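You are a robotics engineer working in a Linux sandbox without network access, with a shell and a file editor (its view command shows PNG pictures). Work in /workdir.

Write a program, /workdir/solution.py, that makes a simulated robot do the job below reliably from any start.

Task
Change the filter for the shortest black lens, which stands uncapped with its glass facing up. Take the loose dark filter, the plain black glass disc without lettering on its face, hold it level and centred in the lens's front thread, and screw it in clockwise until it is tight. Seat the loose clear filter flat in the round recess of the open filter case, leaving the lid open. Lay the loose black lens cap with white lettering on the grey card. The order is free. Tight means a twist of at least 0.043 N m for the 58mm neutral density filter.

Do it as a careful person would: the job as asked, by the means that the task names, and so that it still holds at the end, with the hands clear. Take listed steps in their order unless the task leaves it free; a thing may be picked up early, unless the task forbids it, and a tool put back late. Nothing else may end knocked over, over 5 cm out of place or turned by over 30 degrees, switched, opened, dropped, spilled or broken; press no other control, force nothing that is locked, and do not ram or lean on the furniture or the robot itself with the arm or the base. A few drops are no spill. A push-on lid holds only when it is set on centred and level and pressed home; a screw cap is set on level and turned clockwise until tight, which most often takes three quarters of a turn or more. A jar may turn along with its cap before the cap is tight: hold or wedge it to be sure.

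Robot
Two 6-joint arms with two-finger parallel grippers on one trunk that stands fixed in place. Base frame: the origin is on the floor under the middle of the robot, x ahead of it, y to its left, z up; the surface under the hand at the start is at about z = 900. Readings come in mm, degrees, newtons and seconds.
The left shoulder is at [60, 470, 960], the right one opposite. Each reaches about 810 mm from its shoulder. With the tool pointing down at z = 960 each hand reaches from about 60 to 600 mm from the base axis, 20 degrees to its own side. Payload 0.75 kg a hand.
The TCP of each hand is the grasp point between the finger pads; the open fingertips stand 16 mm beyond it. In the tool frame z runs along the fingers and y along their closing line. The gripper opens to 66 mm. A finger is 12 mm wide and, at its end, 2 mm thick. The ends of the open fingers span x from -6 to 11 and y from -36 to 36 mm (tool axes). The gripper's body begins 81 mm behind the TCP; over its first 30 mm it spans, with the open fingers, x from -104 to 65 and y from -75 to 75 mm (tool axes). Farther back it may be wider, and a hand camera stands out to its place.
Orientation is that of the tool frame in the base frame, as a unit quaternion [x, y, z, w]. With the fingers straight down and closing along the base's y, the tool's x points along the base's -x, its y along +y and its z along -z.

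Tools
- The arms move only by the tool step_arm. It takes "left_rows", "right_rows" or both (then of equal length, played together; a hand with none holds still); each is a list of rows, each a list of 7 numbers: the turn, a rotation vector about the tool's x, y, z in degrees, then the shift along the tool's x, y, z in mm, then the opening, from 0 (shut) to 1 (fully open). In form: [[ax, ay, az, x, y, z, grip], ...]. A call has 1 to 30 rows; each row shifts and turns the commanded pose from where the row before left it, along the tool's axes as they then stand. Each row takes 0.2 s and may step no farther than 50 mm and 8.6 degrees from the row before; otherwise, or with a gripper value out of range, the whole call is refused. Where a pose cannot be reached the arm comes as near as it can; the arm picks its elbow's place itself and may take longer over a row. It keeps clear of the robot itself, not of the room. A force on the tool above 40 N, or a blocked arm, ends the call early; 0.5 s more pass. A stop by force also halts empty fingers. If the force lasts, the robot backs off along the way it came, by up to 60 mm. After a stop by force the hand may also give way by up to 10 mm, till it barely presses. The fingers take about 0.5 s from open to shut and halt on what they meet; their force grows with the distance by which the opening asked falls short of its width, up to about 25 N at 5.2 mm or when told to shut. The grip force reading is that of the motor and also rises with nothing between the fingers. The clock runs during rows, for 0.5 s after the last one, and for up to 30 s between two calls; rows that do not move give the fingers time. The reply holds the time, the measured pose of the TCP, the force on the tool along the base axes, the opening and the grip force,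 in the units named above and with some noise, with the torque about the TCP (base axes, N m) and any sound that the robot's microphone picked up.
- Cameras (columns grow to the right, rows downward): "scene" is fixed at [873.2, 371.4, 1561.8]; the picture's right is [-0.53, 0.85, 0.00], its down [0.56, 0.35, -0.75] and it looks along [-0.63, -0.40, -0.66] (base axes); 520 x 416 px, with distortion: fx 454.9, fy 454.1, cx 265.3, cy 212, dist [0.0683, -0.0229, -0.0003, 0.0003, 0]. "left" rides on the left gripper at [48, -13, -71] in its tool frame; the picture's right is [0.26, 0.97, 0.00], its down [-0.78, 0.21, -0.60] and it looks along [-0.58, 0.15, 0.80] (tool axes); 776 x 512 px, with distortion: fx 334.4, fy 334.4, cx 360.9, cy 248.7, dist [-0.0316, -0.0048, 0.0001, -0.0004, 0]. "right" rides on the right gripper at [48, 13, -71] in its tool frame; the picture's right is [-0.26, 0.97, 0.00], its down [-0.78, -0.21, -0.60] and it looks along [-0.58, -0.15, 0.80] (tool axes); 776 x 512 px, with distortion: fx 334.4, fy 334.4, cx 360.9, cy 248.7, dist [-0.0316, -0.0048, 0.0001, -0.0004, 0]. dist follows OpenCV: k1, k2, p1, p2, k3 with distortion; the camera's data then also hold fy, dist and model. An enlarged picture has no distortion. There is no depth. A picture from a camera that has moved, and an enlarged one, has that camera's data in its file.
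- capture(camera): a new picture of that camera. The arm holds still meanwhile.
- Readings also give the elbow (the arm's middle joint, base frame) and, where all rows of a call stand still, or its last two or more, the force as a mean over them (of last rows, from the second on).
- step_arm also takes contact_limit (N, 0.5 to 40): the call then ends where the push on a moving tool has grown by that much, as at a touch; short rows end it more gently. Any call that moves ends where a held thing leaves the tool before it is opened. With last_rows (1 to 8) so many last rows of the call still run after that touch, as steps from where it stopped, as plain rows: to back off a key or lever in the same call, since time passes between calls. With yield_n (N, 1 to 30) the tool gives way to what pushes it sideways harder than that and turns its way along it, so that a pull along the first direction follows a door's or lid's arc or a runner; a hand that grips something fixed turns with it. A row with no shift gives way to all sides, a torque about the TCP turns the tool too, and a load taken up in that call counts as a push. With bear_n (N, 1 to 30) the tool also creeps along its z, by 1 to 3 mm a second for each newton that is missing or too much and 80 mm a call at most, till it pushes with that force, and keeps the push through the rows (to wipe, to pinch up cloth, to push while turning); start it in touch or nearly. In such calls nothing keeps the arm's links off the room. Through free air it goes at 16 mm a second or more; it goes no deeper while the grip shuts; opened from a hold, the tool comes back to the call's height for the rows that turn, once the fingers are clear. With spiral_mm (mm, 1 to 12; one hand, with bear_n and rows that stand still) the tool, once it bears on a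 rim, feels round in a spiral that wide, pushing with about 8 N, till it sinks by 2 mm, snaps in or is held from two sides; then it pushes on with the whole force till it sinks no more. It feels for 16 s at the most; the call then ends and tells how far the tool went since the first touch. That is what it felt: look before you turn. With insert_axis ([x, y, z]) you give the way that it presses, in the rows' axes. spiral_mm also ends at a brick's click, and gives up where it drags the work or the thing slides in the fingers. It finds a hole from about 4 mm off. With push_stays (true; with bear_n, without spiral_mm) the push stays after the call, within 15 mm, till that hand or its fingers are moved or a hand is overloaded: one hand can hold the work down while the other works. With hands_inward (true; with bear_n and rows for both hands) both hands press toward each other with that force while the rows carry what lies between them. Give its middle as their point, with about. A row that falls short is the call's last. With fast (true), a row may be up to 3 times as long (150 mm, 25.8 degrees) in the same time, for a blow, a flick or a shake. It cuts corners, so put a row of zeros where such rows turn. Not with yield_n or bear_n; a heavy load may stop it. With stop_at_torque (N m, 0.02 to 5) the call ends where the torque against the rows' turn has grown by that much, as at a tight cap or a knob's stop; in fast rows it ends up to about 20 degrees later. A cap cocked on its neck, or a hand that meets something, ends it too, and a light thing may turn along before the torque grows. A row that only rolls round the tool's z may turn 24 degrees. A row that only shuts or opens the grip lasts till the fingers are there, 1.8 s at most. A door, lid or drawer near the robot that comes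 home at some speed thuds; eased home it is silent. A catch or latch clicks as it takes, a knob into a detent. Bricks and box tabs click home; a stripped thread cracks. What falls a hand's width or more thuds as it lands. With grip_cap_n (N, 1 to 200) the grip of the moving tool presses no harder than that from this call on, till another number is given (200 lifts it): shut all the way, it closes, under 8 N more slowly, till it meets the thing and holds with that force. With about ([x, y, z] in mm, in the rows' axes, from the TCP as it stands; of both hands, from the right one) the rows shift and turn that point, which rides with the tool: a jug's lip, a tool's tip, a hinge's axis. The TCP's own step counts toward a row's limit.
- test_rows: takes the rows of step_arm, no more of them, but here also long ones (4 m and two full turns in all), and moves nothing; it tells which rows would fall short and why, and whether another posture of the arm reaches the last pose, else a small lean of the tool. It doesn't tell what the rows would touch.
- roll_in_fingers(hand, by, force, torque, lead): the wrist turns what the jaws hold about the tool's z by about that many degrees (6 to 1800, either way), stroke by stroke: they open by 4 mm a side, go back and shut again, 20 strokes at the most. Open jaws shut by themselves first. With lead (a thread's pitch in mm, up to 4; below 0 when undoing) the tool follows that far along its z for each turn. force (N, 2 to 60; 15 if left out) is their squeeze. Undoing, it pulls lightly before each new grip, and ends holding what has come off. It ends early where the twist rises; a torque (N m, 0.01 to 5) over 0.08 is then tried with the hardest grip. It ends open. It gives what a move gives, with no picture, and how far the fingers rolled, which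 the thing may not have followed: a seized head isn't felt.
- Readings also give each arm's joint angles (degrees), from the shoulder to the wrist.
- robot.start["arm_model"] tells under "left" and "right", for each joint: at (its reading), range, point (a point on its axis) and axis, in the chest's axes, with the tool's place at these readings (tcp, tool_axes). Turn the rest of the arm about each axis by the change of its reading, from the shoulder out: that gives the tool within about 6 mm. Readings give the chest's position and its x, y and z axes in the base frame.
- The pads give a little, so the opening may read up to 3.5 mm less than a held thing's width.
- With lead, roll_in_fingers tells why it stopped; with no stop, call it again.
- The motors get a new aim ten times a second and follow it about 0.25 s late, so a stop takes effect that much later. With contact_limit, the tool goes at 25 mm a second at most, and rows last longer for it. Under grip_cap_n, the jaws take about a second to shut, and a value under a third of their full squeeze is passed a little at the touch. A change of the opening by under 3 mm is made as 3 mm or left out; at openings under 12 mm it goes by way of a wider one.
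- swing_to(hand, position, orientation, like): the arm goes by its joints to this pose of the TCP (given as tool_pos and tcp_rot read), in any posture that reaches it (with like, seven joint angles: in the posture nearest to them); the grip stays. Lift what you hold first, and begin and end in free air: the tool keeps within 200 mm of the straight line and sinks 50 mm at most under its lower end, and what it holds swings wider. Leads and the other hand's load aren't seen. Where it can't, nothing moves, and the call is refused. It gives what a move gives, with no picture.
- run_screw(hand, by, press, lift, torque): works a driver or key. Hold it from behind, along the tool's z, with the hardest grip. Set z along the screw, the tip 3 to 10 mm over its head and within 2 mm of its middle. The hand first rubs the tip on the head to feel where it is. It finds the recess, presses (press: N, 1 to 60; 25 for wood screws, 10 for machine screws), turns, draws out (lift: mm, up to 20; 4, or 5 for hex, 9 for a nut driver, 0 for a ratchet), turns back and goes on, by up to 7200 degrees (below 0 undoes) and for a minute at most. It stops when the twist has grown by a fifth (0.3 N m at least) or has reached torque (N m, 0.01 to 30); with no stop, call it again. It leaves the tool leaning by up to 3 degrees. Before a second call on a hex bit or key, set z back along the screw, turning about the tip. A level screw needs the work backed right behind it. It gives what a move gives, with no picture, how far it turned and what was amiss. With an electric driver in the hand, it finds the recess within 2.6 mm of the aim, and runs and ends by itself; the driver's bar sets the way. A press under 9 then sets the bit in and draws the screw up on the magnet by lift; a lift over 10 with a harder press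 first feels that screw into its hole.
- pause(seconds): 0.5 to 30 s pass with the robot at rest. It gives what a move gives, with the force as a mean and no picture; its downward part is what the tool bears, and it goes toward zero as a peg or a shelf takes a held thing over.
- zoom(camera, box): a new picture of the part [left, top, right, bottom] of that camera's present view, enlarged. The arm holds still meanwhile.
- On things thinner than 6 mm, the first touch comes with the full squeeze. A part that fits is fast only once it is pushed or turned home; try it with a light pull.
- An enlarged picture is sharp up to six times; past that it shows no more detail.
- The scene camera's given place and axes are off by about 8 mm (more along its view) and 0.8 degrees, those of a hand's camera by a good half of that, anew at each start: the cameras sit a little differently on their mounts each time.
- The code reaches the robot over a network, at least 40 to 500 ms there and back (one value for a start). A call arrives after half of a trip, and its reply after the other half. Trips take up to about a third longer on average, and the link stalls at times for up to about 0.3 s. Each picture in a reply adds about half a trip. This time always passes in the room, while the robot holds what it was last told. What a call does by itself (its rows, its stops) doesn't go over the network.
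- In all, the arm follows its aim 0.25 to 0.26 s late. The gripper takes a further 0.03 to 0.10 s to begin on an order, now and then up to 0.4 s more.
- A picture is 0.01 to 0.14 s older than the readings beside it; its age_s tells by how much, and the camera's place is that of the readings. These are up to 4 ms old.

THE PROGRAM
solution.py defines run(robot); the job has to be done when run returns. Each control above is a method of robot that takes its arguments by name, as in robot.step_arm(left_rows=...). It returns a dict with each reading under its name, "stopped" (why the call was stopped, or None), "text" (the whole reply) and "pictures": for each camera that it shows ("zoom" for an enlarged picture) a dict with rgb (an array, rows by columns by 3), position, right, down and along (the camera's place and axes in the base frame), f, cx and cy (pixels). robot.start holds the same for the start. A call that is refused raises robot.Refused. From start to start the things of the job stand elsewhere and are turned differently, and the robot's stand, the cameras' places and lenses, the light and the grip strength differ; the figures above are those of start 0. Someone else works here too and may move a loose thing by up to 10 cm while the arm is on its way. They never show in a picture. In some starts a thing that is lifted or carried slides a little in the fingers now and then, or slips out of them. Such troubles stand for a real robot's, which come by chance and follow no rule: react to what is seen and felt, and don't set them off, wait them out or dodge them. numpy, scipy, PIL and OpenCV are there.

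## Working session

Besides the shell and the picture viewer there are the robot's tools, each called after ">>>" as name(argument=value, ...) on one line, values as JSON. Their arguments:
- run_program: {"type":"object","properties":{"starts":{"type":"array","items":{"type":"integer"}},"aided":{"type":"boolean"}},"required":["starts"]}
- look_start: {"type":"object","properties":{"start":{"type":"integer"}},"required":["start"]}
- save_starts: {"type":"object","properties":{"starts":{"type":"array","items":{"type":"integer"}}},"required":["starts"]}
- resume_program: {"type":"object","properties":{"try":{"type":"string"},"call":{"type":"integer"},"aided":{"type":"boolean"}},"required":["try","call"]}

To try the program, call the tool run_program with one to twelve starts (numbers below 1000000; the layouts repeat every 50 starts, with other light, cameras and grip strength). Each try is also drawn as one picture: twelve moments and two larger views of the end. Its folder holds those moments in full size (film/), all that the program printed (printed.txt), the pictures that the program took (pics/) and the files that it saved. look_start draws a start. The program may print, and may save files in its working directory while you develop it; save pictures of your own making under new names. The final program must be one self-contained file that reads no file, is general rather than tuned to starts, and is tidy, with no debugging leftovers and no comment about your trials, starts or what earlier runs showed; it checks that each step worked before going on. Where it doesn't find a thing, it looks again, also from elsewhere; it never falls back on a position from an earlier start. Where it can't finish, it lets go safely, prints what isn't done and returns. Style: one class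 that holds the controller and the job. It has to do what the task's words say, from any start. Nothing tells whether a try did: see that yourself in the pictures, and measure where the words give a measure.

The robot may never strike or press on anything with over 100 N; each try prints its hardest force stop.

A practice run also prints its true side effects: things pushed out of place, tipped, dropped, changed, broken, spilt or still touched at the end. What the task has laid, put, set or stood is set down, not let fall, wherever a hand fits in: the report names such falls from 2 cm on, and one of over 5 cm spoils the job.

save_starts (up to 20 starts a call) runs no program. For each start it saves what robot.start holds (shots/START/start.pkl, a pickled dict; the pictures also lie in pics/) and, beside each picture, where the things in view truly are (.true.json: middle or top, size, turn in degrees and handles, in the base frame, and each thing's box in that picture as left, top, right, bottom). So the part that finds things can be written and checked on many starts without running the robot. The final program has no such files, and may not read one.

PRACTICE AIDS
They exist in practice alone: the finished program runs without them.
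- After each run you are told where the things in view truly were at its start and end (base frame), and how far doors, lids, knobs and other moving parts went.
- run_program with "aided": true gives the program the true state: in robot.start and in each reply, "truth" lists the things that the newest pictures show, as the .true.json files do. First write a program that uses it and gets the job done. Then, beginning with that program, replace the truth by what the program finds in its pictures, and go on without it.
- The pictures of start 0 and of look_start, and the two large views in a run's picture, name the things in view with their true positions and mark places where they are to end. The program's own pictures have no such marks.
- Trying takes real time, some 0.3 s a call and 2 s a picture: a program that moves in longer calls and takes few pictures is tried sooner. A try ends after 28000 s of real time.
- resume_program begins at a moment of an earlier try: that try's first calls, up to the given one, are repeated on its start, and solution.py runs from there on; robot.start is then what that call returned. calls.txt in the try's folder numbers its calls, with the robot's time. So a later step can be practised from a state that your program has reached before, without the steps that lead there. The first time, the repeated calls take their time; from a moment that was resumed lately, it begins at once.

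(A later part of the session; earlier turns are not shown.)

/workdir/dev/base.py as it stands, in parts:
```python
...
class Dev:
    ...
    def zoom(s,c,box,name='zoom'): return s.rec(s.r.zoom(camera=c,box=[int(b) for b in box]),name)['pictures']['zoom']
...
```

>>> run_program(starts=[925070,604897,236654,429084,316340,457952,823838,789763,251149,846169,851496,279791])

```text
start 925070: the program ran to its end; ended at 701 s after 437 calls; force stops 0; side effects: none; picture: runs/048_start925070/film.png
truly, at the start (base frame, mm): standard prime lens middle [380.0, -120.0, 936.0], turned -90.0 degrees; 58mm UV filter middle [402.0, 88.0, 903.0], turned 32.0 degrees; 58mm UV filter case top [572.0, 235.0, 903.0], turned -119.0 degrees; standard prime front cap middle [399.0, -315.0, 904.0], turned 165.0 degrees; plastic grey card middle [557.0, 91.0, 901.0], turned 19.0 degrees; standard lens focus ring middle [380.0, -120.0, 949.0], turned to 0.0 degrees (shut 0.0, open 110.0); standard prime rear cap middle [380.0, -120.0, 907.0], turned -90.0 degrees; 58mm neutral density filter middle [450.0, -220.0, 903.0], turned -90.0 degrees; 58mm UV filter case lid middle [503.0, 273.0, 905.0], turned to 175.0 degrees (shut 0.0, open 175.0); 58mm UV filter case middle [572.0, 235.0, 904.0], turned -119.0 degrees; 58mm neutral density filter case lid middle [650.0, -227.0, 922.0], turned to -0.0 degrees (shut 0.0, open 175.0); 58mm neutral density filter case middle [652.0, -226.0, 913.0], turned -71.0 degrees
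truly, at the end (base frame, mm): standard prime lens middle [378.0, -120.0, 936.0], turned -103.0 degrees; 58mm UV filter middle [579.0, 241.0, 907.0], turned 128.0 degrees; 58mm UV filter case top [579.0, 241.0, 903.0], turned -118.0 degrees; standard prime front cap middle [556.0, 93.0, 906.0], turned -139.0 degrees; plastic grey card middle [557.0, 91.0, 901.0], turned 19.0 degrees; standard prime focus switch middle [374.0, -158.0, 931.0], slid to 0.0 (shut 0.0, open 4.0); 58mm UV filter case lid middle [510.0, 278.0, 905.0], turned to 175.0 degrees (shut 0.0, open 175.0); 58mm neutral density filter middle [378.0, -120.0, 965.0], turned -2.0 degrees; standard lens focus ring middle [378.0, -120.0, 949.0], turned to 0.0 degrees (shut 0.0, open 110.0); standard prime rear cap middle [378.0, -120.0, 907.0], turned -103.0 degrees
truly, parts that move: standard lens focus ring turns from 0 (shut) to 110 (open) degrees: 0 at the start, 0 to 0 on the way, 0 at the end; 58mm UV filter case lid turns from 0 (shut) to 175 (open) degrees: 175 at the start, 164 to 175 on the way, 175 at the end; 58mm neutral density filter case lid turns from 0 (shut) to 175 (open) degrees: -0 at the start, -0 to -0 on the way, -0 at the end; 58mm polarizing filter case lid turns from 0 (shut) to 175 (open) degrees: -0 at the start, -0 to -0 on the way, -0 at the end; 58mm polarizer ring turns from 0 (shut) to 360 (open) degrees: 0 at the start, 0 to 0 on the way, 0 at the end; 82mm UV filter case lid turns from 0 (shut) to 175 (open) degrees: -0 at the start, -0 to -0 on the way, -0 at the end; standard prime focus switch slides from 0 (shut) to 4 (open) mm: 0 at the start, 0 to 0 on the way, 0 at the end; 77mm polarizing filter case lid turns from 0 (shut) to 175 (open) degrees: -0 at the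 start, -0 to -0 on the way, -0 at the end
Trying to seat the clear filter in the case: a thing isn't where it was expected
Trying to seat the clear filter in the case: a thing isn't where it was expected

start 604897: the program ran to its end; ended at 468 s after 264 calls; force stops 0; side effects: none; picture: runs/048_start604897/film.png
truly, at the start (base frame, mm): standard prime lens middle [380.0, -120.0, 936.0], turned -90.0 degrees; 58mm UV filter middle [372.0, 105.0, 903.0], turned -152.0 degrees; 58mm UV filter case top [496.0, 100.0, 903.0], turned 66.0 degrees; standard prime front cap middle [353.0, -225.0, 904.0], turned 29.0 degrees; plastic grey card middle [500.0, -41.0, 901.0], turned -112.0 degrees; standard lens focus ring middle [380.0, -120.0, 949.0], turned to 0.0 degrees (shut 0.0, open 110.0); standard prime rear cap middle [380.0, -120.0, 907.0], turned -90.0 degrees; 58mm neutral density filter middle [450.0, -220.0, 903.0], turned -90.0 degrees; 58mm UV filter case middle [496.0, 100.0, 904.0], turned 66.0 degrees; 58mm UV filter case lid middle [568.0, 68.0, 905.0], turned to 175.0 degrees (shut 0.0, open 175.0); 58mm neutral density filter case lid middle [650.0, -227.0, 922.0], turned to -0.0 degrees (shut 0.0, open 175.0); 58mm neutral density filter case middle [652.0, -226.0, 913.0], turned -71.0 degrees
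truly, at the end (base frame, mm): standard prime lens middle [380.0, -120.0, 936.0], turned -102.0 degrees; 58mm UV filter middle [496.0, 100.0, 907.0], turned -173.0 degrees; 58mm UV filter case top [496.0, 100.0, 903.0], turned 66.0 degrees; standard prime front cap middle [502.0, -41.0, 906.0], turned 64.0 degrees; plastic grey card middle [500.0, -41.0, 901.0], turned -112.0 degrees; standard prime focus switch middle [376.0, -158.0, 931.0], slid to 0.0 (shut 0.0, open 4.0); 58mm neutral density filter middle [380.0, -120.0, 965.0], turned 15.0 degrees; standard lens focus ring middle [380.0, -120.0, 949.0], turned to 0.0 degrees (shut 0.0, open 110.0); standard prime rear cap middle [380.0, -120.0, 907.0], turned -102.0 degrees
truly, parts that move: standard lens focus ring turns from 0 (shut) to 110 (open) degrees: 0 at the start, 0 to 0 on the way, 0 at the end; 58mm UV filter case lid turns from 0 (shut) to 175 (open) degrees: 175 at the start, 175 to 175 on the way, 175 at the end; 58mm neutral density filter case lid turns from 0 (shut) to 175 (open) degrees: -0 at the start, -0 to -0 on the way, -0 at the end; 58mm polarizing filter case lid turns from 0 (shut) to 175 (open) degrees: -0 at the start, -0 to -0 on the way, -0 at the end; 58mm polarizer ring turns from 0 (shut) to 360 (open) degrees: 0 at the start, 0 to 0 on the way, 0 at the end; 82mm UV filter case lid turns from 0 (shut) to 175 (open) degrees: -0 at the start, -0 to -0 on the way, -0 at the end; 77mm polarizing filter case lid turns from 0 (shut) to 175 (open) degrees: -0 at the start, -0 to -0 on the way, -0 at the end; 77mm polarizer ring turns from 0 (shut) to 360 (open) degrees: -0 at the start, -0 to -0 on the way, -0 at the end

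start 236654: the program ran to its end; ended at 473 s after 269 calls; force stops 0; side effects: none; picture: runs/048_start236654/film.png
truly, at the start (base frame, mm): standard prime lens middle [380.0, -120.0, 936.0], turned -90.0 degrees; 58mm UV filter middle [396.0, 100.0, 903.0], turned 90.0 degrees; 58mm UV filter case top [348.0, 220.0, 903.0], turned 101.0 degrees; standard prime front cap middle [283.0, -305.0, 904.0], turned 174.0 degrees; plastic grey card middle [399.0, 2.0, 901.0], turned -167.0 degrees; standard lens focus ring middle [380.0, -120.0, 949.0], turned to 0.0 degrees (shut 0.0, open 110.0); standard prime rear cap middle [380.0, -120.0, 907.0], turned -90.0 degrees; 58mm UV filter case middle [348.0, 220.0, 904.0], turned 101.0 degrees; 58mm neutral density filter middle [450.0, -220.0, 903.0], turned -90.0 degrees; 58mm UV filter case lid middle [425.0, 234.0, 905.0], turned to 175.0 degrees (shut 0.0, open 175.0); 58mm neutral density filter case lid middle [650.0, -227.0, 922.0], turned to -0.0 degrees (shut 0.0, open 175.0); 58mm neutral density filter case middle [652.0, -227.0, 913.0], turned -71.0 degrees
truly, at the end (base frame, mm): standard prime lens middle [379.0, -121.0, 936.0], turned -99.0 degrees; 58mm UV filter middle [348.0, 220.0, 907.0], turned 68.0 degrees; 58mm UV filter case top [348.0, 220.0, 903.0], turned 101.0 degrees; standard prime front cap middle [399.0, 1.0, 906.0], turned 164.0 degrees; plastic grey card middle [399.0, 2.0, 901.0], turned -167.0 degrees; 58mm UV filter case middle [348.0, 220.0, 904.0], turned 101.0 degrees; 58mm UV filter case lid middle [425.0, 234.0, 905.0], turned to 175.0 degrees (shut 0.0, open 175.0); standard prime focus switch middle [378.0, -158.0, 931.0], slid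 to 0.0 (shut 0.0, open 4.0); 58mm neutral density filter middle [379.0, -121.0, 965.0], turned 19.0 degrees; standard lens focus ring middle [379.0, -121.0, 949.0], turned to 0.0 degrees (shut 0.0, open 110.0); standard prime rear cap middle [379.0, -121.0, 907.0], turned -99.0 degrees
truly, parts that move: standard lens focus ring turns from 0 (shut) to 110 (open) degrees: 0 at the start, 0 to 0 on the way, 0 at the end; 58mm UV filter case lid turns from 0 (shut) to 175 (open) degrees: 175 at the start, 175 to 175 on the way, 175 at the end; 58mm neutral density filter case lid turns from 0 (shut) to 175 (open) degrees: -0 at the start, -0 to -0 on the way, -0 at the end; 58mm polarizing filter case lid turns from 0 (shut) to 175 (open) degrees: -0 at the start, -0 to -0 on the way, -0 at the end; 58mm polarizer ring turns from 0 (shut) to 360 (open) degrees: 0 at the start, 0 to 0 on the way, 0 at the end; 82mm UV filter case lid turns from 0 (shut) to 175 (open) degrees: -0 at the start, -0 to -0 on the way, -0 at the end; 77mm polarizing filter case lid turns from 0 (shut) to 175 (open) degrees: -0 at the start, -0 to -0 on the way, -0 at the end; 77mm polarizer ring turns from 0 (shut) to 360 (open) degrees: -0 at the start, -0 to -0 on the way, -0 at the end
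Trying to seat the clear filter in the case: a thing isn't where it was expected

start 429084: the program ran to its end; ended at 520 s after 320 calls; force stops 0; side effects: none; picture: runs/048_start429084/film.png
truly, at the start (base frame, mm): standard prime lens middle [380.0, -20.0, 936.0], turned -90.0 degrees; 58mm UV filter middle [372.0, 211.0, 903.0], turned 44.0 degrees; 58mm UV filter case top [473.0, 355.0, 903.0], turned -130.0 degrees; standard prime front cap middle [420.0, -256.0, 904.0], turned 51.0 degrees; plastic grey card middle [528.0, 129.0, 901.0], turned -57.0 degrees; standard lens focus ring middle [380.0, -20.0, 949.0], turned to 0.0 degrees (shut 0.0, open 110.0); standard prime rear cap middle [380.0, -20.0, 907.0], turned -90.0 degrees; 58mm neutral density filter middle [450.0, -120.0, 903.0], turned -90.0 degrees; 58mm UV filter case middle [473.0, 355.0, 904.0], turned -130.0 degrees; 58mm UV filter case lid middle [413.0, 406.0, 905.0], turned to 175.0 degrees (shut 0.0, open 175.0); 58mm neutral density filter case lid middle [650.0, -127.0, 922.0], turned to -0.0 degrees (shut 0.0, open 175.0); 58mm neutral density filter case middle [652.0, -127.0, 913.0], turned -71.0 degrees
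truly, at the end (base frame, mm): standard prime lens middle [362.0, -45.0, 936.0], turned -106.0 degrees; 58mm UV filter middle [473.0, 355.0, 907.0], turned 143.0 degrees; 58mm UV filter case top [473.0, 355.0, 903.0], turned -130.0 degrees; standard prime front cap middle [528.0, 129.0, 906.0], turned 54.0 degrees; plastic grey card middle [528.0, 129.0, 901.0], turned -57.0 degrees; 58mm UV filter case lid middle [413.0, 406.0, 905.0], turned to 175.0 degrees (shut 0.0, open 175.0); 58mm UV filter case middle [473.0, 355.0, 904.0], turned -130.0 degrees
truly, parts that move: standard lens focus ring turns from 0 (shut) to 110 (open) degrees: 0 at the start, 0 to 0 on the way, 0 at the end; 58mm UV filter case lid turns from 0 (shut) to 175 (open) degrees: 175 at the start, 175 to 175 on the way, 175 at the end; 58mm neutral density filter case lid turns from 0 (shut) to 175 (open) degrees: -0 at the start, -0 to -0 on the way, -0 at the end; 58mm polarizing filter case lid turns from 0 (shut) to 175 (open) degrees: -0 at the start, -0 to -0 on the way, -0 at the end; 58mm polarizer ring turns from 0 (shut) to 360 (open) degrees: 0 at the start, 0 to 0 on the way, 0 at the end; 82mm UV filter case lid turns from 0 (shut) to 175 (open) degrees: -0 at the start, -0 to -0 on the way, -0 at the end; 77mm polarizing filter case lid turns from 0 (shut) to 175 (open) degrees: -0 at the start, -0 to -0 on the way, -0 at the end; 77mm polarizer ring turns from 0 (shut) to 360 (open) degrees: -0 at the start, -0 to -0 on the way, -0 at the end

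start 316340: the program ran to its end; ended at 650 s after 327 calls; force stops 0; side effects: none; picture: runs/048_start316340/film.png
truly, at the start (base frame, mm): standard prime lens middle [380.0, -120.0, 936.0], turned -90.0 degrees; 58mm UV filter middle [405.0, 72.0, 903.0], turned 101.0 degrees; 58mm UV filter case top [486.0, 345.0, 903.0], turned 77.0 degrees; standard prime front cap middle [282.0, -199.0, 904.0], turned 159.0 degrees; plastic grey card middle [565.0, 48.0, 901.0], turned 14.0 degrees; standard lens focus ring middle [380.0, -120.0, 949.0], turned to 0.0 degrees (shut 0.0, open 110.0); standard prime rear cap middle [380.0, -120.0, 907.0], turned -90.0 degrees; 58mm neutral density filter middle [450.0, -220.0, 903.0], turned -90.0 degrees; 58mm UV filter case middle [486.0, 345.0, 904.0], turned 77.0 degrees; 58mm UV filter case lid middle [563.0, 327.0, 905.0], turned to 175.0 degrees (shut 0.0, open 175.0); 58mm neutral density filter case lid middle [650.0, -227.0, 922.0], turned to -0.0 degrees (shut 0.0, open 175.0); 58mm neutral density filter case middle [652.0, -227.0, 913.0], turned -71.0 degrees
truly, at the end (base frame, mm): standard prime lens middle [379.0, -122.0, 936.0], turned -96.0 degrees; 58mm UV filter middle [486.0, 345.0, 907.0], turned 178.0 degrees; 58mm UV filter case top [486.0, 345.0, 903.0], turned 77.0 degrees; standard prime front cap middle [563.0, 48.0, 906.0], turned -159.0 degrees; plastic grey card middle [565.0, 48.0, 901.0], turned 14.0 degrees; 58mm UV filter case middle [486.0, 345.0, 904.0], turned 77.0 degrees; standard prime focus switch middle [380.0, -160.0, 931.0], slid to 0.0 (shut 0.0, open 4.0); 58mm neutral density filter middle [379.0, -122.0, 965.0], turned 22.0 degrees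; standard lens focus ring middle [379.0, -122.0, 949.0], turned to 0.0 degrees (shut 0.0, open 110.0); 58mm UV filter case lid middle [563.0, 327.0, 905.0], turned to 175.0 degrees (shut 0.0, open 175.0); standard prime rear cap middle [379.0, -122.0, 907.0], turned -96.0 degrees
truly, parts that move: standard lens focus ring turns from 0 (shut) to 110 (open) degrees: 0 at the start, 0 to 0 on the way, 0 at the end; 58mm UV filter case lid turns from 0 (shut) to 175 (open) degrees: 175 at the start, 175 to 175 on the way, 175 at the end; 58mm neutral density filter case lid turns from 0 (shut) to 175 (open) degrees: -0 at the start, -0 to -0 on the way, -0 at the end; 58mm polarizing filter case lid turns from 0 (shut) to 175 (open) degrees: -0 at the start, -0 to -0 on the way, -0 at the end; 58mm polarizer ring turns from 0 (shut) to 360 (open) degrees: 0 at the start, 0 to 0 on the way, 0 at the end; 82mm UV filter case lid turns from 0 (shut) to 175 (open) degrees: -0 at the start, -0 to -0 on the way, -0 at the end; 77mm polarizing filter case lid turns from 0 (shut) to 175 (open) degrees: -0 at the start, -0 to -0 on the way, -0 at the end; 77mm polarizer ring turns from 0 (shut) to 360 (open) degrees: -0 at the start, -0 to -0 on the way, -0 at the end
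Trying to lay the cap on the card: a thing isn't where it was expected

start 457952: the program ran to its end; ended at 739 s after 379 calls; force stops 0; side effects: none; picture: runs/048_start457952/film.png
truly, at the start (base frame, mm): standard prime lens middle [430.0, -70.0, 936.0], turned -90.0 degrees; 58mm UV filter middle [443.0, 137.0, 903.0], turned -108.0 degrees; 58mm UV filter case top [473.0, 300.0, 903.0], turned -77.0 degrees; standard prime front cap middle [422.0, -235.0, 904.0], turned 11.0 degrees; plastic grey card middle [603.0, 124.0, 901.0], turned -97.0 degrees; standard lens focus ring middle [430.0, -70.0, 949.0], turned to 0.0 degrees (shut 0.0, open 110.0); standard prime rear cap middle [430.0, -70.0, 907.0], turned -90.0 degrees; 58mm UV filter case lid middle [396.0, 282.0, 905.0], turned to 175.0 degrees (shut 0.0, open 175.0); 58mm neutral density filter middle [500.0, -170.0, 903.0], turned -90.0 degrees; 58mm UV filter case middle [473.0, 300.0, 904.0], turned -77.0 degrees
truly, at the end (base frame, mm): standard prime lens middle [413.0, -89.0, 936.0], turned -116.0 degrees; 58mm UV filter middle [473.0, 300.0, 907.0], turned -38.0 degrees; 58mm UV filter case top [473.0, 300.0, 903.0], turned -77.0 degrees; standard prime front cap middle [604.0, 123.0, 906.0], turned 50.0 degrees; plastic grey card middle [604.0, 123.0, 901.0], turned -97.0 degrees; 58mm UV filter case lid middle [396.0, 283.0, 905.0], turned to 175.0 degrees (shut 0.0, open 175.0); 58mm UV filter case middle [473.0, 300.0, 904.0], turned -77.0 degrees; 58mm neutral density filter middle [413.0, -89.0, 965.0], turned -1.0 degrees; standard lens focus ring middle [413.0, -89.0, 949.0], turned to 0.0 degrees (shut 0.0, open 110.0)
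truly, parts that move: standard lens focus ring turns from 0 (shut) to 110 (open) degrees: 0 at the start, 0 to 0 on the way, 0 at the end; 58mm UV filter case lid turns from 0 (shut) to 175 (open) degrees: 175 at the start, 175 to 175 on the way, 175 at the end; 58mm polarizing filter case lid turns from 0 (shut) to 175 (open) degrees: -0 at the start, -0 to -0 on the way, -0 at the end; 58mm polarizer ring turns from 0 (shut) to 360 (open) degrees: 0 at the start, 0 to 0 on the way, 0 at the end; 82mm UV filter case lid turns from 0 (shut) to 175 (open) degrees: -0 at the start, -0 to -0 on the way, -0 at the end; 58mm neutral density filter case lid turns from 0 (shut) to 175 (open) degrees: -0 at the start, -0 to -0 on the way, -0 at the end; 77mm polarizing filter case lid turns from 0 (shut) to 175 (open) degrees: -0 at the start, -0 to -0 on the way, -0 at the end; 77mm polarizer ring turns from 0 (shut) to 360 (open) degrees: -0 at the start, -0 to -0 on the way, -0 at the end
Trying to seat the clear filter in the case: the clear has slipped out
Trying to seat the clear filter in the case: the clear is no longer where it was

start 823838: the program ran to its end; ended at 649 s after 349 calls; force stops 0; side effects: none; picture: runs/048_start823838/film.png
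truly, at the start (base frame, mm): standard prime lens middle [430.0, -70.0, 936.0], turned -90.0 degrees; 58mm UV filter middle [423.0, 136.0, 903.0], turned -156.0 degrees; 58mm UV filter case top [550.0, 263.0, 903.0], turned 24.0 degrees; standard prime front cap middle [325.0, -76.0, 904.0], turned 136.0 degrees; plastic grey card middle [619.0, 119.0, 901.0], turned -137.0 degrees; standard lens focus ring middle [430.0, -70.0, 949.0], turned to 0.0 degrees (shut 0.0, open 110.0); standard prime rear cap middle [430.0, -70.0, 907.0], turned -90.0 degrees; 58mm neutral density filter middle [500.0, -170.0, 903.0], turned -90.0 degrees; 58mm UV filter case middle [550.0, 263.0, 904.0], turned 24.0 degrees; 58mm UV filter case lid middle [582.0, 191.0, 905.0], turned to 175.0 degrees (shut 0.0, open 175.0)
truly, at the end (base frame, mm): standard prime lens middle [412.0, -86.0, 936.0], turned -114.0 degrees; 58mm UV filter middle [549.0, 261.0, 907.0], turned -91.0 degrees; 58mm UV filter case top [549.0, 261.0, 903.0], turned 24.0 degrees; standard prime front cap middle [618.0, 119.0, 906.0], turned 155.0 degrees; plastic grey card middle [620.0, 118.0, 901.0], turned -137.0 degrees; standard prime focus switch middle [401.0, -122.0, 931.0], slid to 0.0 (shut 0.0, open 4.0); 58mm UV filter case middle [549.0, 261.0, 904.0], turned 24.0 degrees; 58mm neutral density filter middle [412.0, -86.0, 965.0], turned -27.0 degrees
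truly, parts that move: standard lens focus ring turns from 0 (shut) to 110 (open) degrees: 0 at the start, 0 to 0 on the way, 0 at the end; 58mm UV filter case lid turns from 0 (shut) to 175 (open) degrees: 175 at the start, 175 to 175 on the way, 175 at the end; 58mm polarizing filter case lid turns from 0 (shut) to 175 (open) degrees: -0 at the start, -0 to -0 on the way, -0 at the end; 58mm polarizer ring turns from 0 (shut) to 360 (open) degrees: 0 at the start, 0 to 0 on the way, 0 at the end; 58mm neutral density filter case lid turns from 0 (shut) to 175 (open) degrees: -0 at the start, -0 to -0 on the way, -0 at the end; 82mm UV filter case lid turns from 0 (shut) to 175 (open) degrees: -0 at the start, -0 to -0 on the way, -0 at the end; 77mm polarizing filter case lid turns from 0 (shut) to 175 (open) degrees: -0 at the start, -0 to -0 on the way, -0 at the end; 77mm polarizer ring turns from 0 (shut) to 360 (open) degrees: -0 at the start, -0 to -0 on the way, -0 at the end
Trying to screw in the dark filter: the dark has slipped out

start 789763: the program ran to its end; ended at 545 s after 337 calls; force stops 0; side effects: none; picture: runs/048_start789763/film.png
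truly, at the start (base frame, mm): standard prime lens middle [380.0, -20.0, 936.0], turned -90.0 degrees; 58mm UV filter middle [388.0, 173.0, 903.0], turned 67.0 degrees; 58mm UV filter case top [381.0, 304.0, 903.0], turned -108.0 degrees; standard prime front cap middle [386.0, -198.0, 904.0], turned -55.0 degrees; plastic grey card middle [576.0, 122.0, 901.0], turned 109.0 degrees; standard lens focus ring middle [380.0, -20.0, 949.0], turned to 0.0 degrees (shut 0.0, open 110.0); standard prime rear cap middle [380.0, -20.0, 907.0], turned -90.0 degrees; 58mm UV filter case lid middle [306.0, 328.0, 905.0], turned to 175.0 degrees (shut 0.0, open 175.0); 58mm UV filter case middle [381.0, 304.0, 904.0], turned -108.0 degrees; 58mm neutral density filter middle [450.0, -120.0, 903.0], turned -90.0 degrees; 58mm neutral density filter case lid middle [650.0, -127.0, 922.0], turned to -0.0 degrees (shut 0.0, open 175.0); 58mm neutral density filter case middle [652.0, -126.0, 913.0], turned -71.0 degrees
truly, at the end (base frame, mm): standard prime lens middle [365.0, -48.0, 936.0], turned -130.0 degrees; 58mm UV filter middle [381.0, 304.0, 907.0], turned 67.0 degrees; 58mm UV filter case top [381.0, 304.0, 903.0], turned -108.0 degrees; standard prime front cap middle [576.0, 122.0, 906.0], turned -57.0 degrees; plastic grey card middle [576.0, 122.0, 901.0], turned 109.0 degrees; 58mm UV filter case lid middle [306.0, 328.0, 905.0], turned to 175.0 degrees (shut 0.0, open 175.0); 58mm UV filter case middle [381.0, 304.0, 904.0], turned -108.0 degrees
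truly, parts that move: standard lens focus ring turns from 0 (shut) to 110 (open) degrees: 0 at the start, 0 to 0 on the way, 0 at the end; 58mm UV filter case lid turns from 0 (shut) to 175 (open) degrees: 175 at the start, 175 to 175 on the way, 175 at the end; 58mm neutral density filter case lid turns from 0 (shut) to 175 (open) degrees: -0 at the start, -0 to -0 on the way, -0 at the end; 58mm polarizing filter case lid turns from 0 (shut) to 175 (open) degrees: -0 at the start, -0 to -0 on the way, -0 at the end; 58mm polarizer ring turns from 0 (shut) to 360 (open) degrees: 0 at the start, 0 to 0 on the way, 0 at the end; 82mm UV filter case lid turns from 0 (shut) to 175 (open) degrees: -0 at the start, -0 to -0 on the way, -0 at the end; 77mm polarizing filter case lid turns from 0 (shut) to 175 (open) degrees: -0 at the start, -0 to -0 on the way, -0 at the end; 77mm polarizer ring turns from 0 (shut) to 360 (open) degrees: -0 at the start, -0 to -0 on the way, -0 at the end

start 251149: the program ran to its end; ended at 534 s after 309 calls; force stops 0; side effects: none; picture: runs/048_start251149/film.png
truly, at the start (base frame, mm): standard prime lens middle [380.0, -120.0, 936.0], turned -90.0 degrees; 58mm UV filter middle [402.0, 118.0, 903.0], turned 115.0 degrees; 58mm UV filter case top [461.0, 309.0, 903.0], turned -128.0 degrees; standard prime front cap middle [367.0, -271.0, 904.0], turned 48.0 degrees; plastic grey card middle [551.0, 72.0, 901.0], turned -169.0 degrees; standard lens focus ring middle [380.0, -120.0, 949.0], turned to 0.0 degrees (shut 0.0, open 110.0); standard prime rear cap middle [380.0, -120.0, 907.0], turned -90.0 degrees; 58mm neutral density filter middle [450.0, -220.0, 903.0], turned -90.0 degrees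; 58mm UV filter case lid middle [399.0, 358.0, 905.0], turned to 175.0 degrees (shut 0.0, open 175.0); 58mm UV filter case middle [461.0, 309.0, 904.0], turned -128.0 degrees
truly, at the end (base frame, mm): standard prime lens middle [378.0, -120.0, 936.0], turned -99.0 degrees; 58mm UV filter middle [462.0, 309.0, 907.0], turned 169.0 degrees; 58mm UV filter case top [461.0, 309.0, 903.0], turned -128.0 degrees; standard prime front cap middle [551.0, 73.0, 906.0], turned 117.0 degrees; plastic grey card middle [551.0, 72.0, 901.0], turned -169.0 degrees; 58mm UV filter case lid middle [399.0, 358.0, 905.0], turned to 175.0 degrees (shut 0.0, open 175.0); 58mm UV filter case middle [461.0, 309.0, 904.0], turned -128.0 degrees; standard prime focus switch middle [377.0, -158.0, 931.0], slid to 0.0 (shut 0.0, open 4.0); 58mm neutral density filter middle [378.0, -120.0, 965.0], turned 22.0 degrees; standard lens focus ring middle [378.0, -120.0, 949.0], turned to 0.0 degrees (shut 0.0, open 110.0); standard prime rear cap middle [379.0, -120.0, 907.0], turned -99.0 degrees
truly, parts that move: standard lens focus ring turns from 0 (shut) to 110 (open) degrees: 0 at the start, 0 to 0 on the way, 0 at the end; 58mm UV filter case lid turns from 0 (shut) to 175 (open) degrees: 175 at the start, 175 to 175 on the way, 175 at the end; 58mm polarizing filter case lid turns from 0 (shut) to 175 (open) degrees: -0 at the start, -0 to -0 on the way, -0 at the end; 58mm polarizer ring turns from 0 (shut) to 360 (open) degrees: 0 at the start, 0 to 0 on the way, 0 at the end; 82mm UV filter case lid turns from 0 (shut) to 175 (open) degrees: -0 at the start, -0 to -0 on the way, -0 at the end; 58mm neutral density filter case lid turns from 0 (shut) to 175 (open) degrees: -0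 at the start, -0 to -0 on the way, -0 at the end; 77mm polarizing filter case lid turns from 0 (shut) to 175 (open) degrees: -0 at the start, -0 to -0 on the way, -0 at the end; 77mm polarizer ring turns from 0 (shut) to 360 (open) degrees: -0 at the start, -0 to -0 on the way, -0 at the end

start 846169: the program ran to its end; ended at 603 s after 368 calls; force stops 0; side effects: none; picture: runs/048_start846169/film.png
truly, at the start (base frame, mm): standard prime lens middle [380.0, -20.0, 936.0], turned -90.0 degrees; 58mm UV filter middle [378.0, 170.0, 903.0], turned -76.0 degrees; 58mm UV filter case top [490.0, 327.0, 903.0], turned -44.0 degrees; standard prime front cap middle [445.0, -260.0, 904.0], turned -68.0 degrees; plastic grey card middle [564.0, 111.0, 901.0], turned -148.0 degrees; standard lens focus ring middle [380.0, -20.0, 949.0], turned to 0.0 degrees (shut 0.0, open 110.0); standard prime rear cap middle [380.0, -20.0, 907.0], turned -90.0 degrees; 58mm neutral density filter middle [450.0, -120.0, 903.0], turned -90.0 degrees; 58mm UV filter case lid middle [435.0, 271.0, 905.0], turned to 175.0 degrees (shut 0.0, open 175.0); 58mm UV filter case middle [490.0, 327.0, 904.0], turned -44.0 degrees; 58mm neutral density filter case lid middle [650.0, -127.0, 922.0], turned to -0.0 degrees (shut 0.0, open 175.0); 58mm neutral density filter case middle [652.0, -127.0, 913.0], turned -71.0 degrees
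truly, at the end (base frame, mm): standard prime lens middle [361.0, -48.0, 936.0], turned -106.0 degrees; 58mm UV filter middle [490.0, 326.0, 907.0], turned -36.0 degrees; 58mm UV filter case top [490.0, 326.0, 903.0], turned -44.0 degrees; standard prime front cap middle [563.0, 112.0, 906.0], turned 31.0 degrees; plastic grey card middle [564.0, 111.0, 901.0], turned -148.0 degrees; 58mm UV filter case lid middle [435.0, 270.0, 905.0], turned to 175.0 degrees (shut 0.0, open 175.0); 58mm UV filter case middle [490.0, 326.0, 904.0], turned -44.0 degrees
truly, parts that move: standard lens focus ring turns from 0 (shut) to 110 (open) degrees: 0 at the start, 0 to 0 on the way, 0 at the end; 58mm UV filter case lid turns from 0 (shut) to 175 (open) degrees: 175 at the start, 175 to 175 on the way, 175 at the end; 58mm neutral density filter case lid turns from 0 (shut) to 175 (open) degrees: -0 at the start, -0 to -0 on the way, -0 at the end; 58mm polarizing filter case lid turns from 0 (shut) to 175 (open) degrees: -0 at the start, -0 to -0 on the way, -0 at the end; 58mm polarizer ring turns from 0 (shut) to 360 (open) degrees: 0 at the start, 0 to 0 on the way, 0 at the end; 82mm UV filter case lid turns from 0 (shut) to 175 (open) degrees: -0 at the start, -0 to -0 on the way, -0 at the end; 77mm polarizing filter case lid turns from 0 (shut) to 175 (open) degrees: -0 at the start, -0 to -0 on the way, -0 at the end; 77mm polarizer ring turns from 0 (shut) to 360 (open) degrees: -0 at the start, -0 to -0 on the way, -0 at the end
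Trying to lay the cap on the card: the cap has slipped out

start 851496: the program ran to its end; ended at 547 s after 314 calls; force stops 0; side effects: none; picture: runs/048_start851496/film.png
truly, at the start (base frame, mm): standard prime lens middle [380.0, -120.0, 936.0], turned -90.0 degrees; 58mm UV filter middle [394.0, 74.0, 903.0], turned 166.0 degrees; 58mm UV filter case top [354.0, 288.0, 903.0], turned 114.0 degrees; standard prime front cap middle [305.0, -316.0, 904.0], turned 110.0 degrees; plastic grey card middle [540.0, 29.0, 901.0], turned -180.0 degrees; standard lens focus ring middle [380.0, -120.0, 949.0], turned to 0.0 degrees (shut 0.0, open 110.0); standard prime rear cap middle [380.0, -120.0, 907.0], turned -90.0 degrees; 58mm neutral density filter middle [450.0, -220.0, 903.0], turned -90.0 degrees; 58mm UV filter case middle [354.0, 288.0, 904.0], turned 114.0 degrees; 58mm UV filter case lid middle [426.0, 319.0, 905.0], turned to 175.0 degrees (shut 0.0, open 175.0); 58mm neutral density filter case lid middle [650.0, -227.0, 922.0], turned to -0.0 degrees (shut 0.0, open 175.0); 58mm neutral density filter case middle [652.0, -227.0, 913.0], turned -71.0 degrees
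truly, at the end (base frame, mm): standard prime lens middle [378.0, -121.0, 936.0], turned -102.0 degrees; 58mm UV filter middle [354.0, 288.0, 907.0], turned -161.0 degrees; 58mm UV filter case top [354.0, 288.0, 903.0], turned 114.0 degrees; standard prime front cap middle [539.0, 28.0, 906.0], turned 165.0 degrees; plastic grey card middle [540.0, 29.0, 901.0], turned -180.0 degrees; 58mm UV filter case middle [354.0, 288.0, 904.0], turned 114.0 degrees; 58mm UV filter case lid middle [426.0, 319.0, 905.0], turned to 175.0 degrees (shut 0.0, open 175.0); standard prime focus switch middle [375.0, -158.0, 931.0], slid to 0.0 (shut 0.0, open 4.0); 58mm neutral density filter middle [378.0, -121.0, 965.0], turned 17.0 degrees; standard lens focus ring middle [378.0, -121.0, 949.0], turned to 0.0 degrees (shut 0.0, open 110.0); standard prime rear cap middle [378.0, -121.0, 907.0], turned -102.0 degrees
truly, parts that move: standard lens focus ring turns from 0 (shut) to 110 (open) degrees: 0 at the start, 0 to 0 on the way, 0 at the end; 58mm UV filter case lid turns from 0 (shut) to 175 (open) degrees: 175 at the start, 175 to 175 on the way, 175 at the end; 58mm neutral density filter case lid turns from 0 (shut) to 175 (open) degrees: -0 at the start, -0 to -0 on the way, -0 at the end; 58mm polarizing filter case lid turns from 0 (shut) to 175 (open) degrees: -0 at the start, -0 to -0 on the way, -0 at the end; 58mm polarizer ring turns from 0 (shut) to 360 (open) degrees: 0 at the start, 0 to 0 on the way, 0 at the end; 82mm UV filter case lid turns from 0 (shut) to 175 (open) degrees: -0 at the start, -0 to -0 on the way, -0 at the end; 77mm polarizing filter case lid turns from 0 (shut) to 175 (open) degrees: -0 at the start, -0 to -0 on the way, -0 at the end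; 77mm polarizer ring turns from 0 (shut) to 360 (open) degrees: -0 at the start, -0 to -0 on the way, -0 at the end

start 279791: the program ran to its end; ended at 609 s after 324 calls; force stops 0; side effects: none; picture: runs/048_start279791/film.png
truly, at the start (base frame, mm): standard prime lens middle [380.0, -70.0, 936.0], turned -90.0 degrees; 58mm UV filter middle [376.0, 158.0, 903.0], turned 45.0 degrees; 58mm UV filter case top [396.0, 303.0, 903.0], turned 32.0 degrees; standard prime front cap middle [438.0, -313.0, 904.0], turned -112.0 degrees; plastic grey card middle [553.0, 42.0, 901.0], turned 152.0 degrees; standard lens focus ring middle [380.0, -70.0, 949.0], turned to 0.0 degrees (shut 0.0, open 110.0); standard prime rear cap middle [380.0, -70.0, 907.0], turned -90.0 degrees; 58mm neutral density filter middle [450.0, -170.0, 903.0], turned -90.0 degrees; 58mm UV filter case lid middle [438.0, 236.0, 905.0], turned to 175.0 degrees (shut 0.0, open 175.0); 58mm UV filter case middle [396.0, 303.0, 904.0], turned 32.0 degrees; 58mm neutral density filter case lid middle [650.0, -177.0, 922.0], turned to -0.0 degrees (shut 0.0, open 175.0); 58mm neutral density filter case middle [652.0, -177.0, 913.0], turned -71.0 degrees
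truly, at the end (base frame, mm): standard prime lens middle [380.0, -70.0, 936.0], turned -100.0 degrees; 58mm UV filter middle [396.0, 303.0, 907.0], turned 79.0 degrees; 58mm UV filter case top [396.0, 303.0, 903.0], turned 32.0 degrees; standard prime front cap middle [552.0, 42.0, 906.0], turned -14.0 degrees; plastic grey card middle [553.0, 42.0, 901.0], turned 152.0 degrees; 58mm UV filter case middle [396.0, 303.0, 904.0], turned 32.0 degrees; 58mm UV filter case lid middle [438.0, 236.0, 905.0], turned to 175.0 degrees (shut 0.0, open 175.0); standard prime focus switch middle [378.0, -108.0, 931.0], slid to 0.0 (shut 0.0, open 4.0)
truly, parts that move: standard lens focus ring turns from 0 (shut) to 110 (open) degrees: 0 at the start, 0 to 0 on the way, 0 at the end; 58mm UV filter case lid turns from 0 (shut) to 175 (open) degrees: 175 at the start, 175 to 175 on the way, 175 at the end; 58mm neutral density filter case lid turns from 0 (shut) to 175 (open) degrees: -0 at the start, -0 to -0 on the way, -0 at the end; 58mm polarizing filter case lid turns from 0 (shut) to 175 (open) degrees: -0 at the start, -0 to -0 on the way, -0 at the end; 58mm polarizer ring turns from 0 (shut) to 360 (open) degrees: 0 at the start, 0 to 0 on the way, 0 at the end; 82mm UV filter case lid turns from 0 (shut) to 175 (open) degrees: -0 at the start, -0 to -0 on the way, -0 at the end; standard prime focus switch slides from 0 (shut) to 4 (open) mm: 0 at the start, 0 to 0 on the way, 0 at the end; 77mm polarizing filter case lid turns from 0 (shut) to 175 (open) degrees: -0 at the start, -0 to -0 on the way, -0 at the end
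```

```bash
cd /workdir; tail -n 12 runs/048_start429084/calls.txt | cut -c1-260; ls runs/048_start429084 runs/048_start429084/film; ls runs/048_start429084/pics | tail -6; cat runs/048_start925070/printed.txt | cut -c1-200
```

```text
309 497.1 s swing_to
310 498.7 s step_arm
311 500.1 s step_arm
312 500.9 s swing_to
313 505.6 s step_arm
314 506.4 s swing_to
315 506.4 s zoom
316 508.3 s step_arm
317 509.1 s swing_to
318 515.8 s step_arm
319 519.0 s step_arm
320 519.8 s swing_to
runs/048_start429084:
calls.txt
film
film.png
pics
printed.txt
solution.py

runs/048_start429084/film:
00_0s.png
01_30s.png
02_57s.png
03_80s.png
04_105s.png
05_143s.png
06_172s.png
07_221s.png
08_274s.png
09_345s.png
10_431s.png
11_520s.png
307_zoom.json
307_zoom.png
326_zoom.json
326_zoom.png
357_zoom.json
357_zoom.png
Trying to seat the clear filter in the case: a thing isn't where it was expected
Trying to seat the clear filter in the case: a thing isn't where it was expected
```

```bash
cd /workdir; python3 - <<'F'
import cv2,glob,numpy as np
T=[]
for s in (925070,604897,236654,429084,316340,457952,823838,789763,251149,846169,851496,279791):
    f=sorted(glob.glob('runs/048_start%d/pics/*zoom.png'%s))[-1]; im=cv2.imread(f)
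    im=(255*(im/255.)**0.7).astype(np.uint8); im=cv2.resize(im,(466,308),interpolation=cv2.INTER_AREA); cv2.putText(im,str(s),(4,16),0,.6,(0,0,255),2); T.append(im)
cv2.imwrite('v/m.png',np.vstack([np.hstack(T[i:i+3]) for i in range(0,12,3)]))
F
```

```text
(no output)
```

View /workdir/v/m.png

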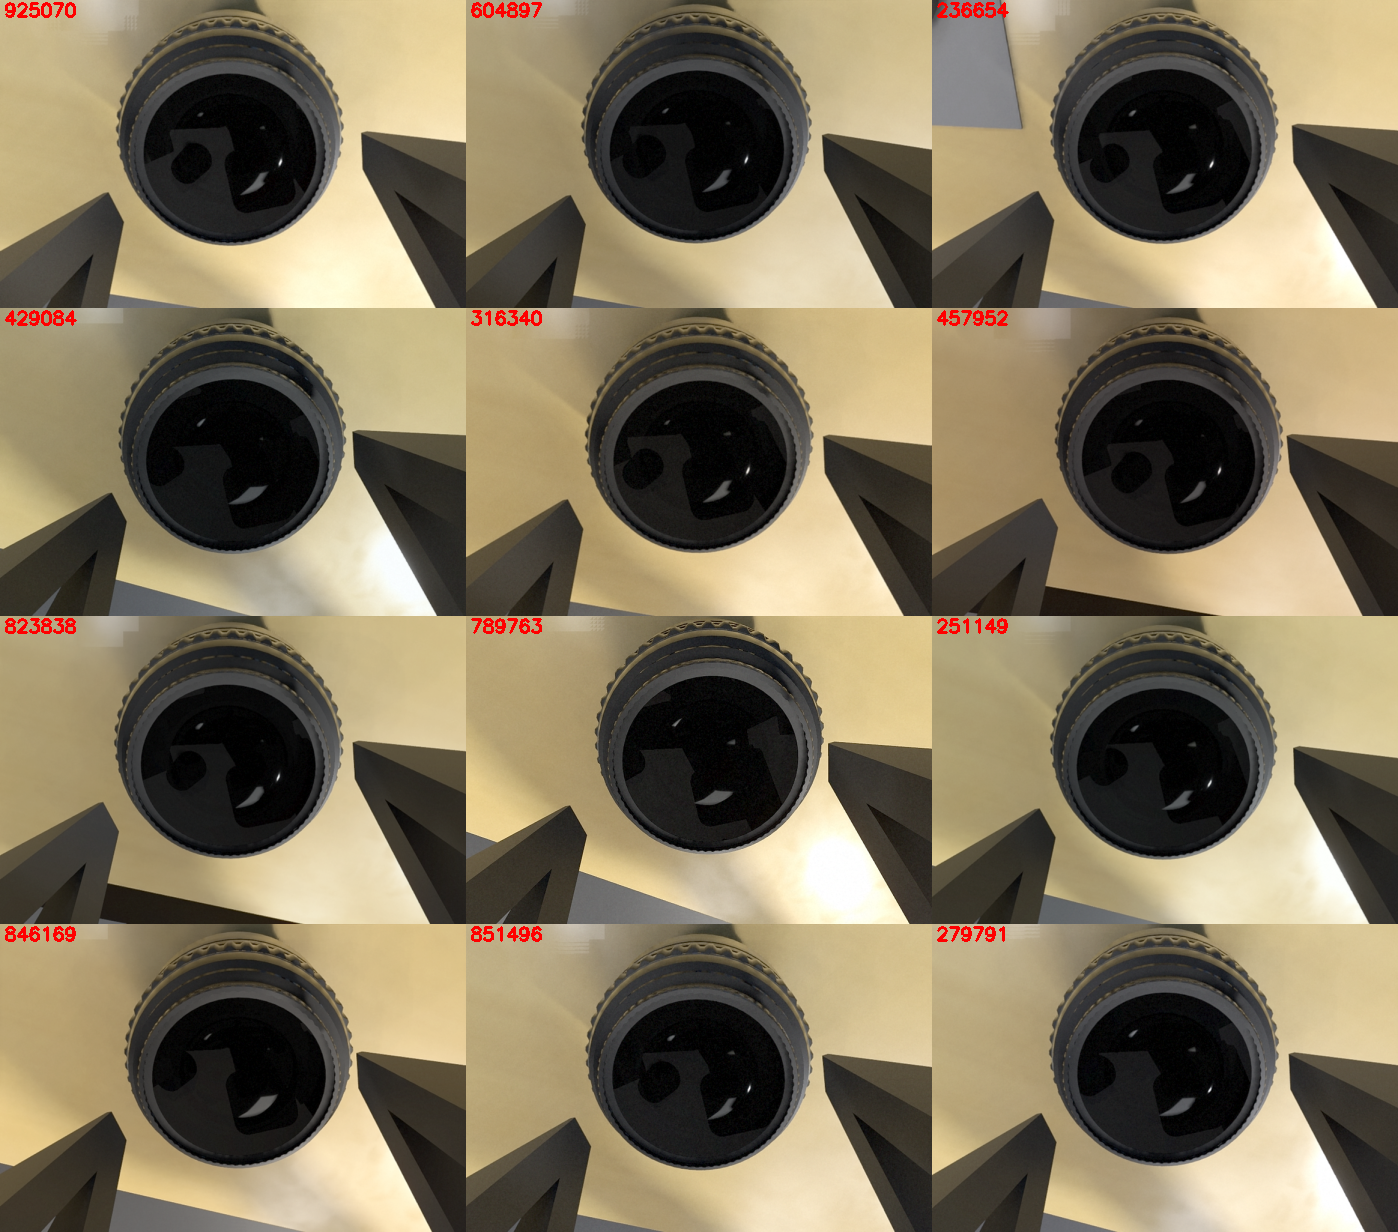

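View /workdir/runs/048_start789763/film.png

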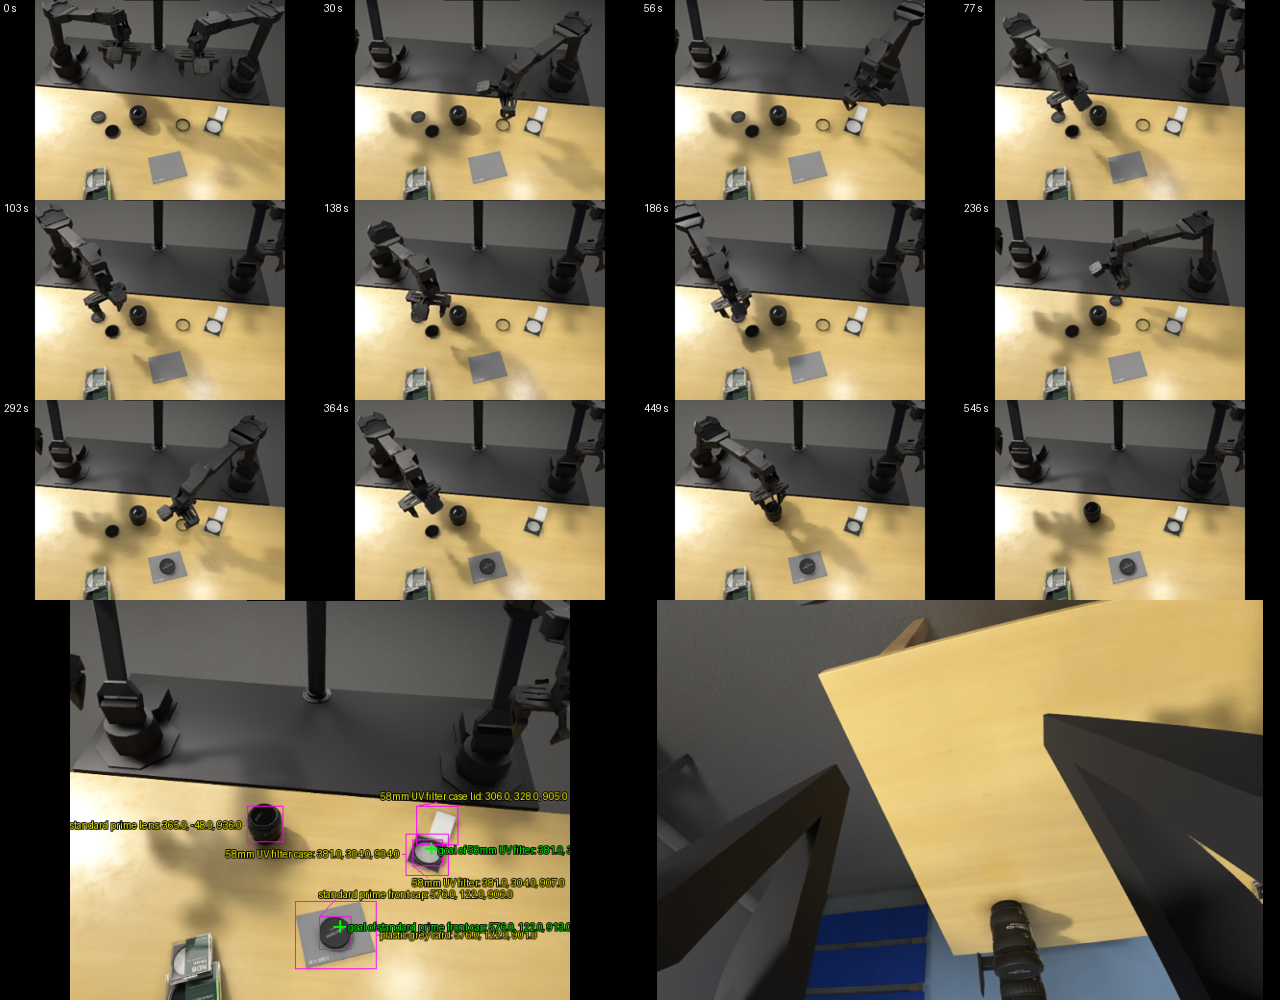

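```bash
cd /workdir; awk '$4!="swing_to" && $4!="step_arm"{printf "%s:%s:%s ",$1,$2,substr($4,1,1)}' runs/048_start925070/calls.txt; echo; ls runs/048_start925070/pics | grep png | tr '\n' ' '
```

```text
7:11.4:c 10:16.3:c 13:21.7:c 16:25.7:z 17:26.0:c 18:26.5:z 21:33.4:c 22:33.8:z 26:45.8:c 27:46.2:z 28:47.5:p 29:47.7:z 32:54.6:c 33:55.0:z 36:58.5:c 37:59.3:z 40:64.3:c 41:64.8:z 44:72.5:c 45:72.9:z 48:79.1:c 53:91.2:c 56:96.1:c 59:101.6:z 60:101.9:c 61:102.4:z 64:109.3:c 65:110.0:z 69:122.2:c 70:122.6:z 73:129.5:c 74:129.9:z 77:133.4:c 78:134.0:z 81:138.3:c 82:138.7:z 85:146.5:c 86:147.0:z 89:152.9:c 94:166.6:c 99:179.1:c 104:186.0:z 110:194.5:z 135:239.9:c 140:247.7:z 146:256.3:z 158:277.3:c 159:278.6:p 160:278.7:c 163:282.2:c 166:286.4:c 169:291.5:c 174:298.1:z 179:306.5:c 182:311.6:c 187:318.4:z 201:334.1:z 207:342.9:z 241:378.7:z 245:386.9:z 248:391.6:c 251:396.5:z 254:403.7:z 259:413.0:z 265:421.4:z 277:436.7:z 278:438.0:p 279:438.1:z 282:445.0:z 287:454.3:z 301:469.7:z 316:487.2:z 319:494.1:z 324:507.7:c 328:517.4:z 334:529.7:c 339:538.3:z 354:555.0:z 361:568.5:z 383:608.1:z 402:647.7:z 432:687.3:z 
000_left.png 000_right.png 000_scene.png 008_left.png 012_left.png 016_left.png 019_zoom.png 021_left.png 022_zoom.png 026_left.png 027_zoom.png 032_left.png 034_zoom.png 036_zoom.png 040_left.png 041_zoom.png 044_left.png 046_zoom.png 050_left.png 051_zoom.png 055_left.png 056_zoom.png 060_left.png 067_right.png 071_right.png 075_zoom.png 076_right.png 077_zoom.png 081_right.png 082_zoom.png 087_right.png 088_zoom.png 092_right.png 093_zoom.png 096_right.png 097_zoom.png 101_right.png 102_zoom.png 106_right.png 107_zoom.png 110_right.png 116_left.png 122_right.png 128_zoom.png 134_zoom.png 163_left.png 168_zoom.png 175_zoom.png 188_left.png 190_left.png 194_left.png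 197_left.png 200_left.png 206_zoom.png 211_left.png 214_left.png 220_zoom.png 235_zoom.png 241_zoom.png 277_zoom.png 281_zoom.png 285_left.png 288_zoom.png 291_zoom.png 297_zoom.png 303_zoom.png 316_zoom.png 318_zoom.png 321_zoom.png 326_zoom.png 341_zoom.png 357_zoom.png 360_zoom.png 365_right.png 370_zoom.png 376_right.png 381_zoom.png 397_zoom.png 404_zoom.png 428_zoom.png 448_zoom.png 479_zoom.png 
```

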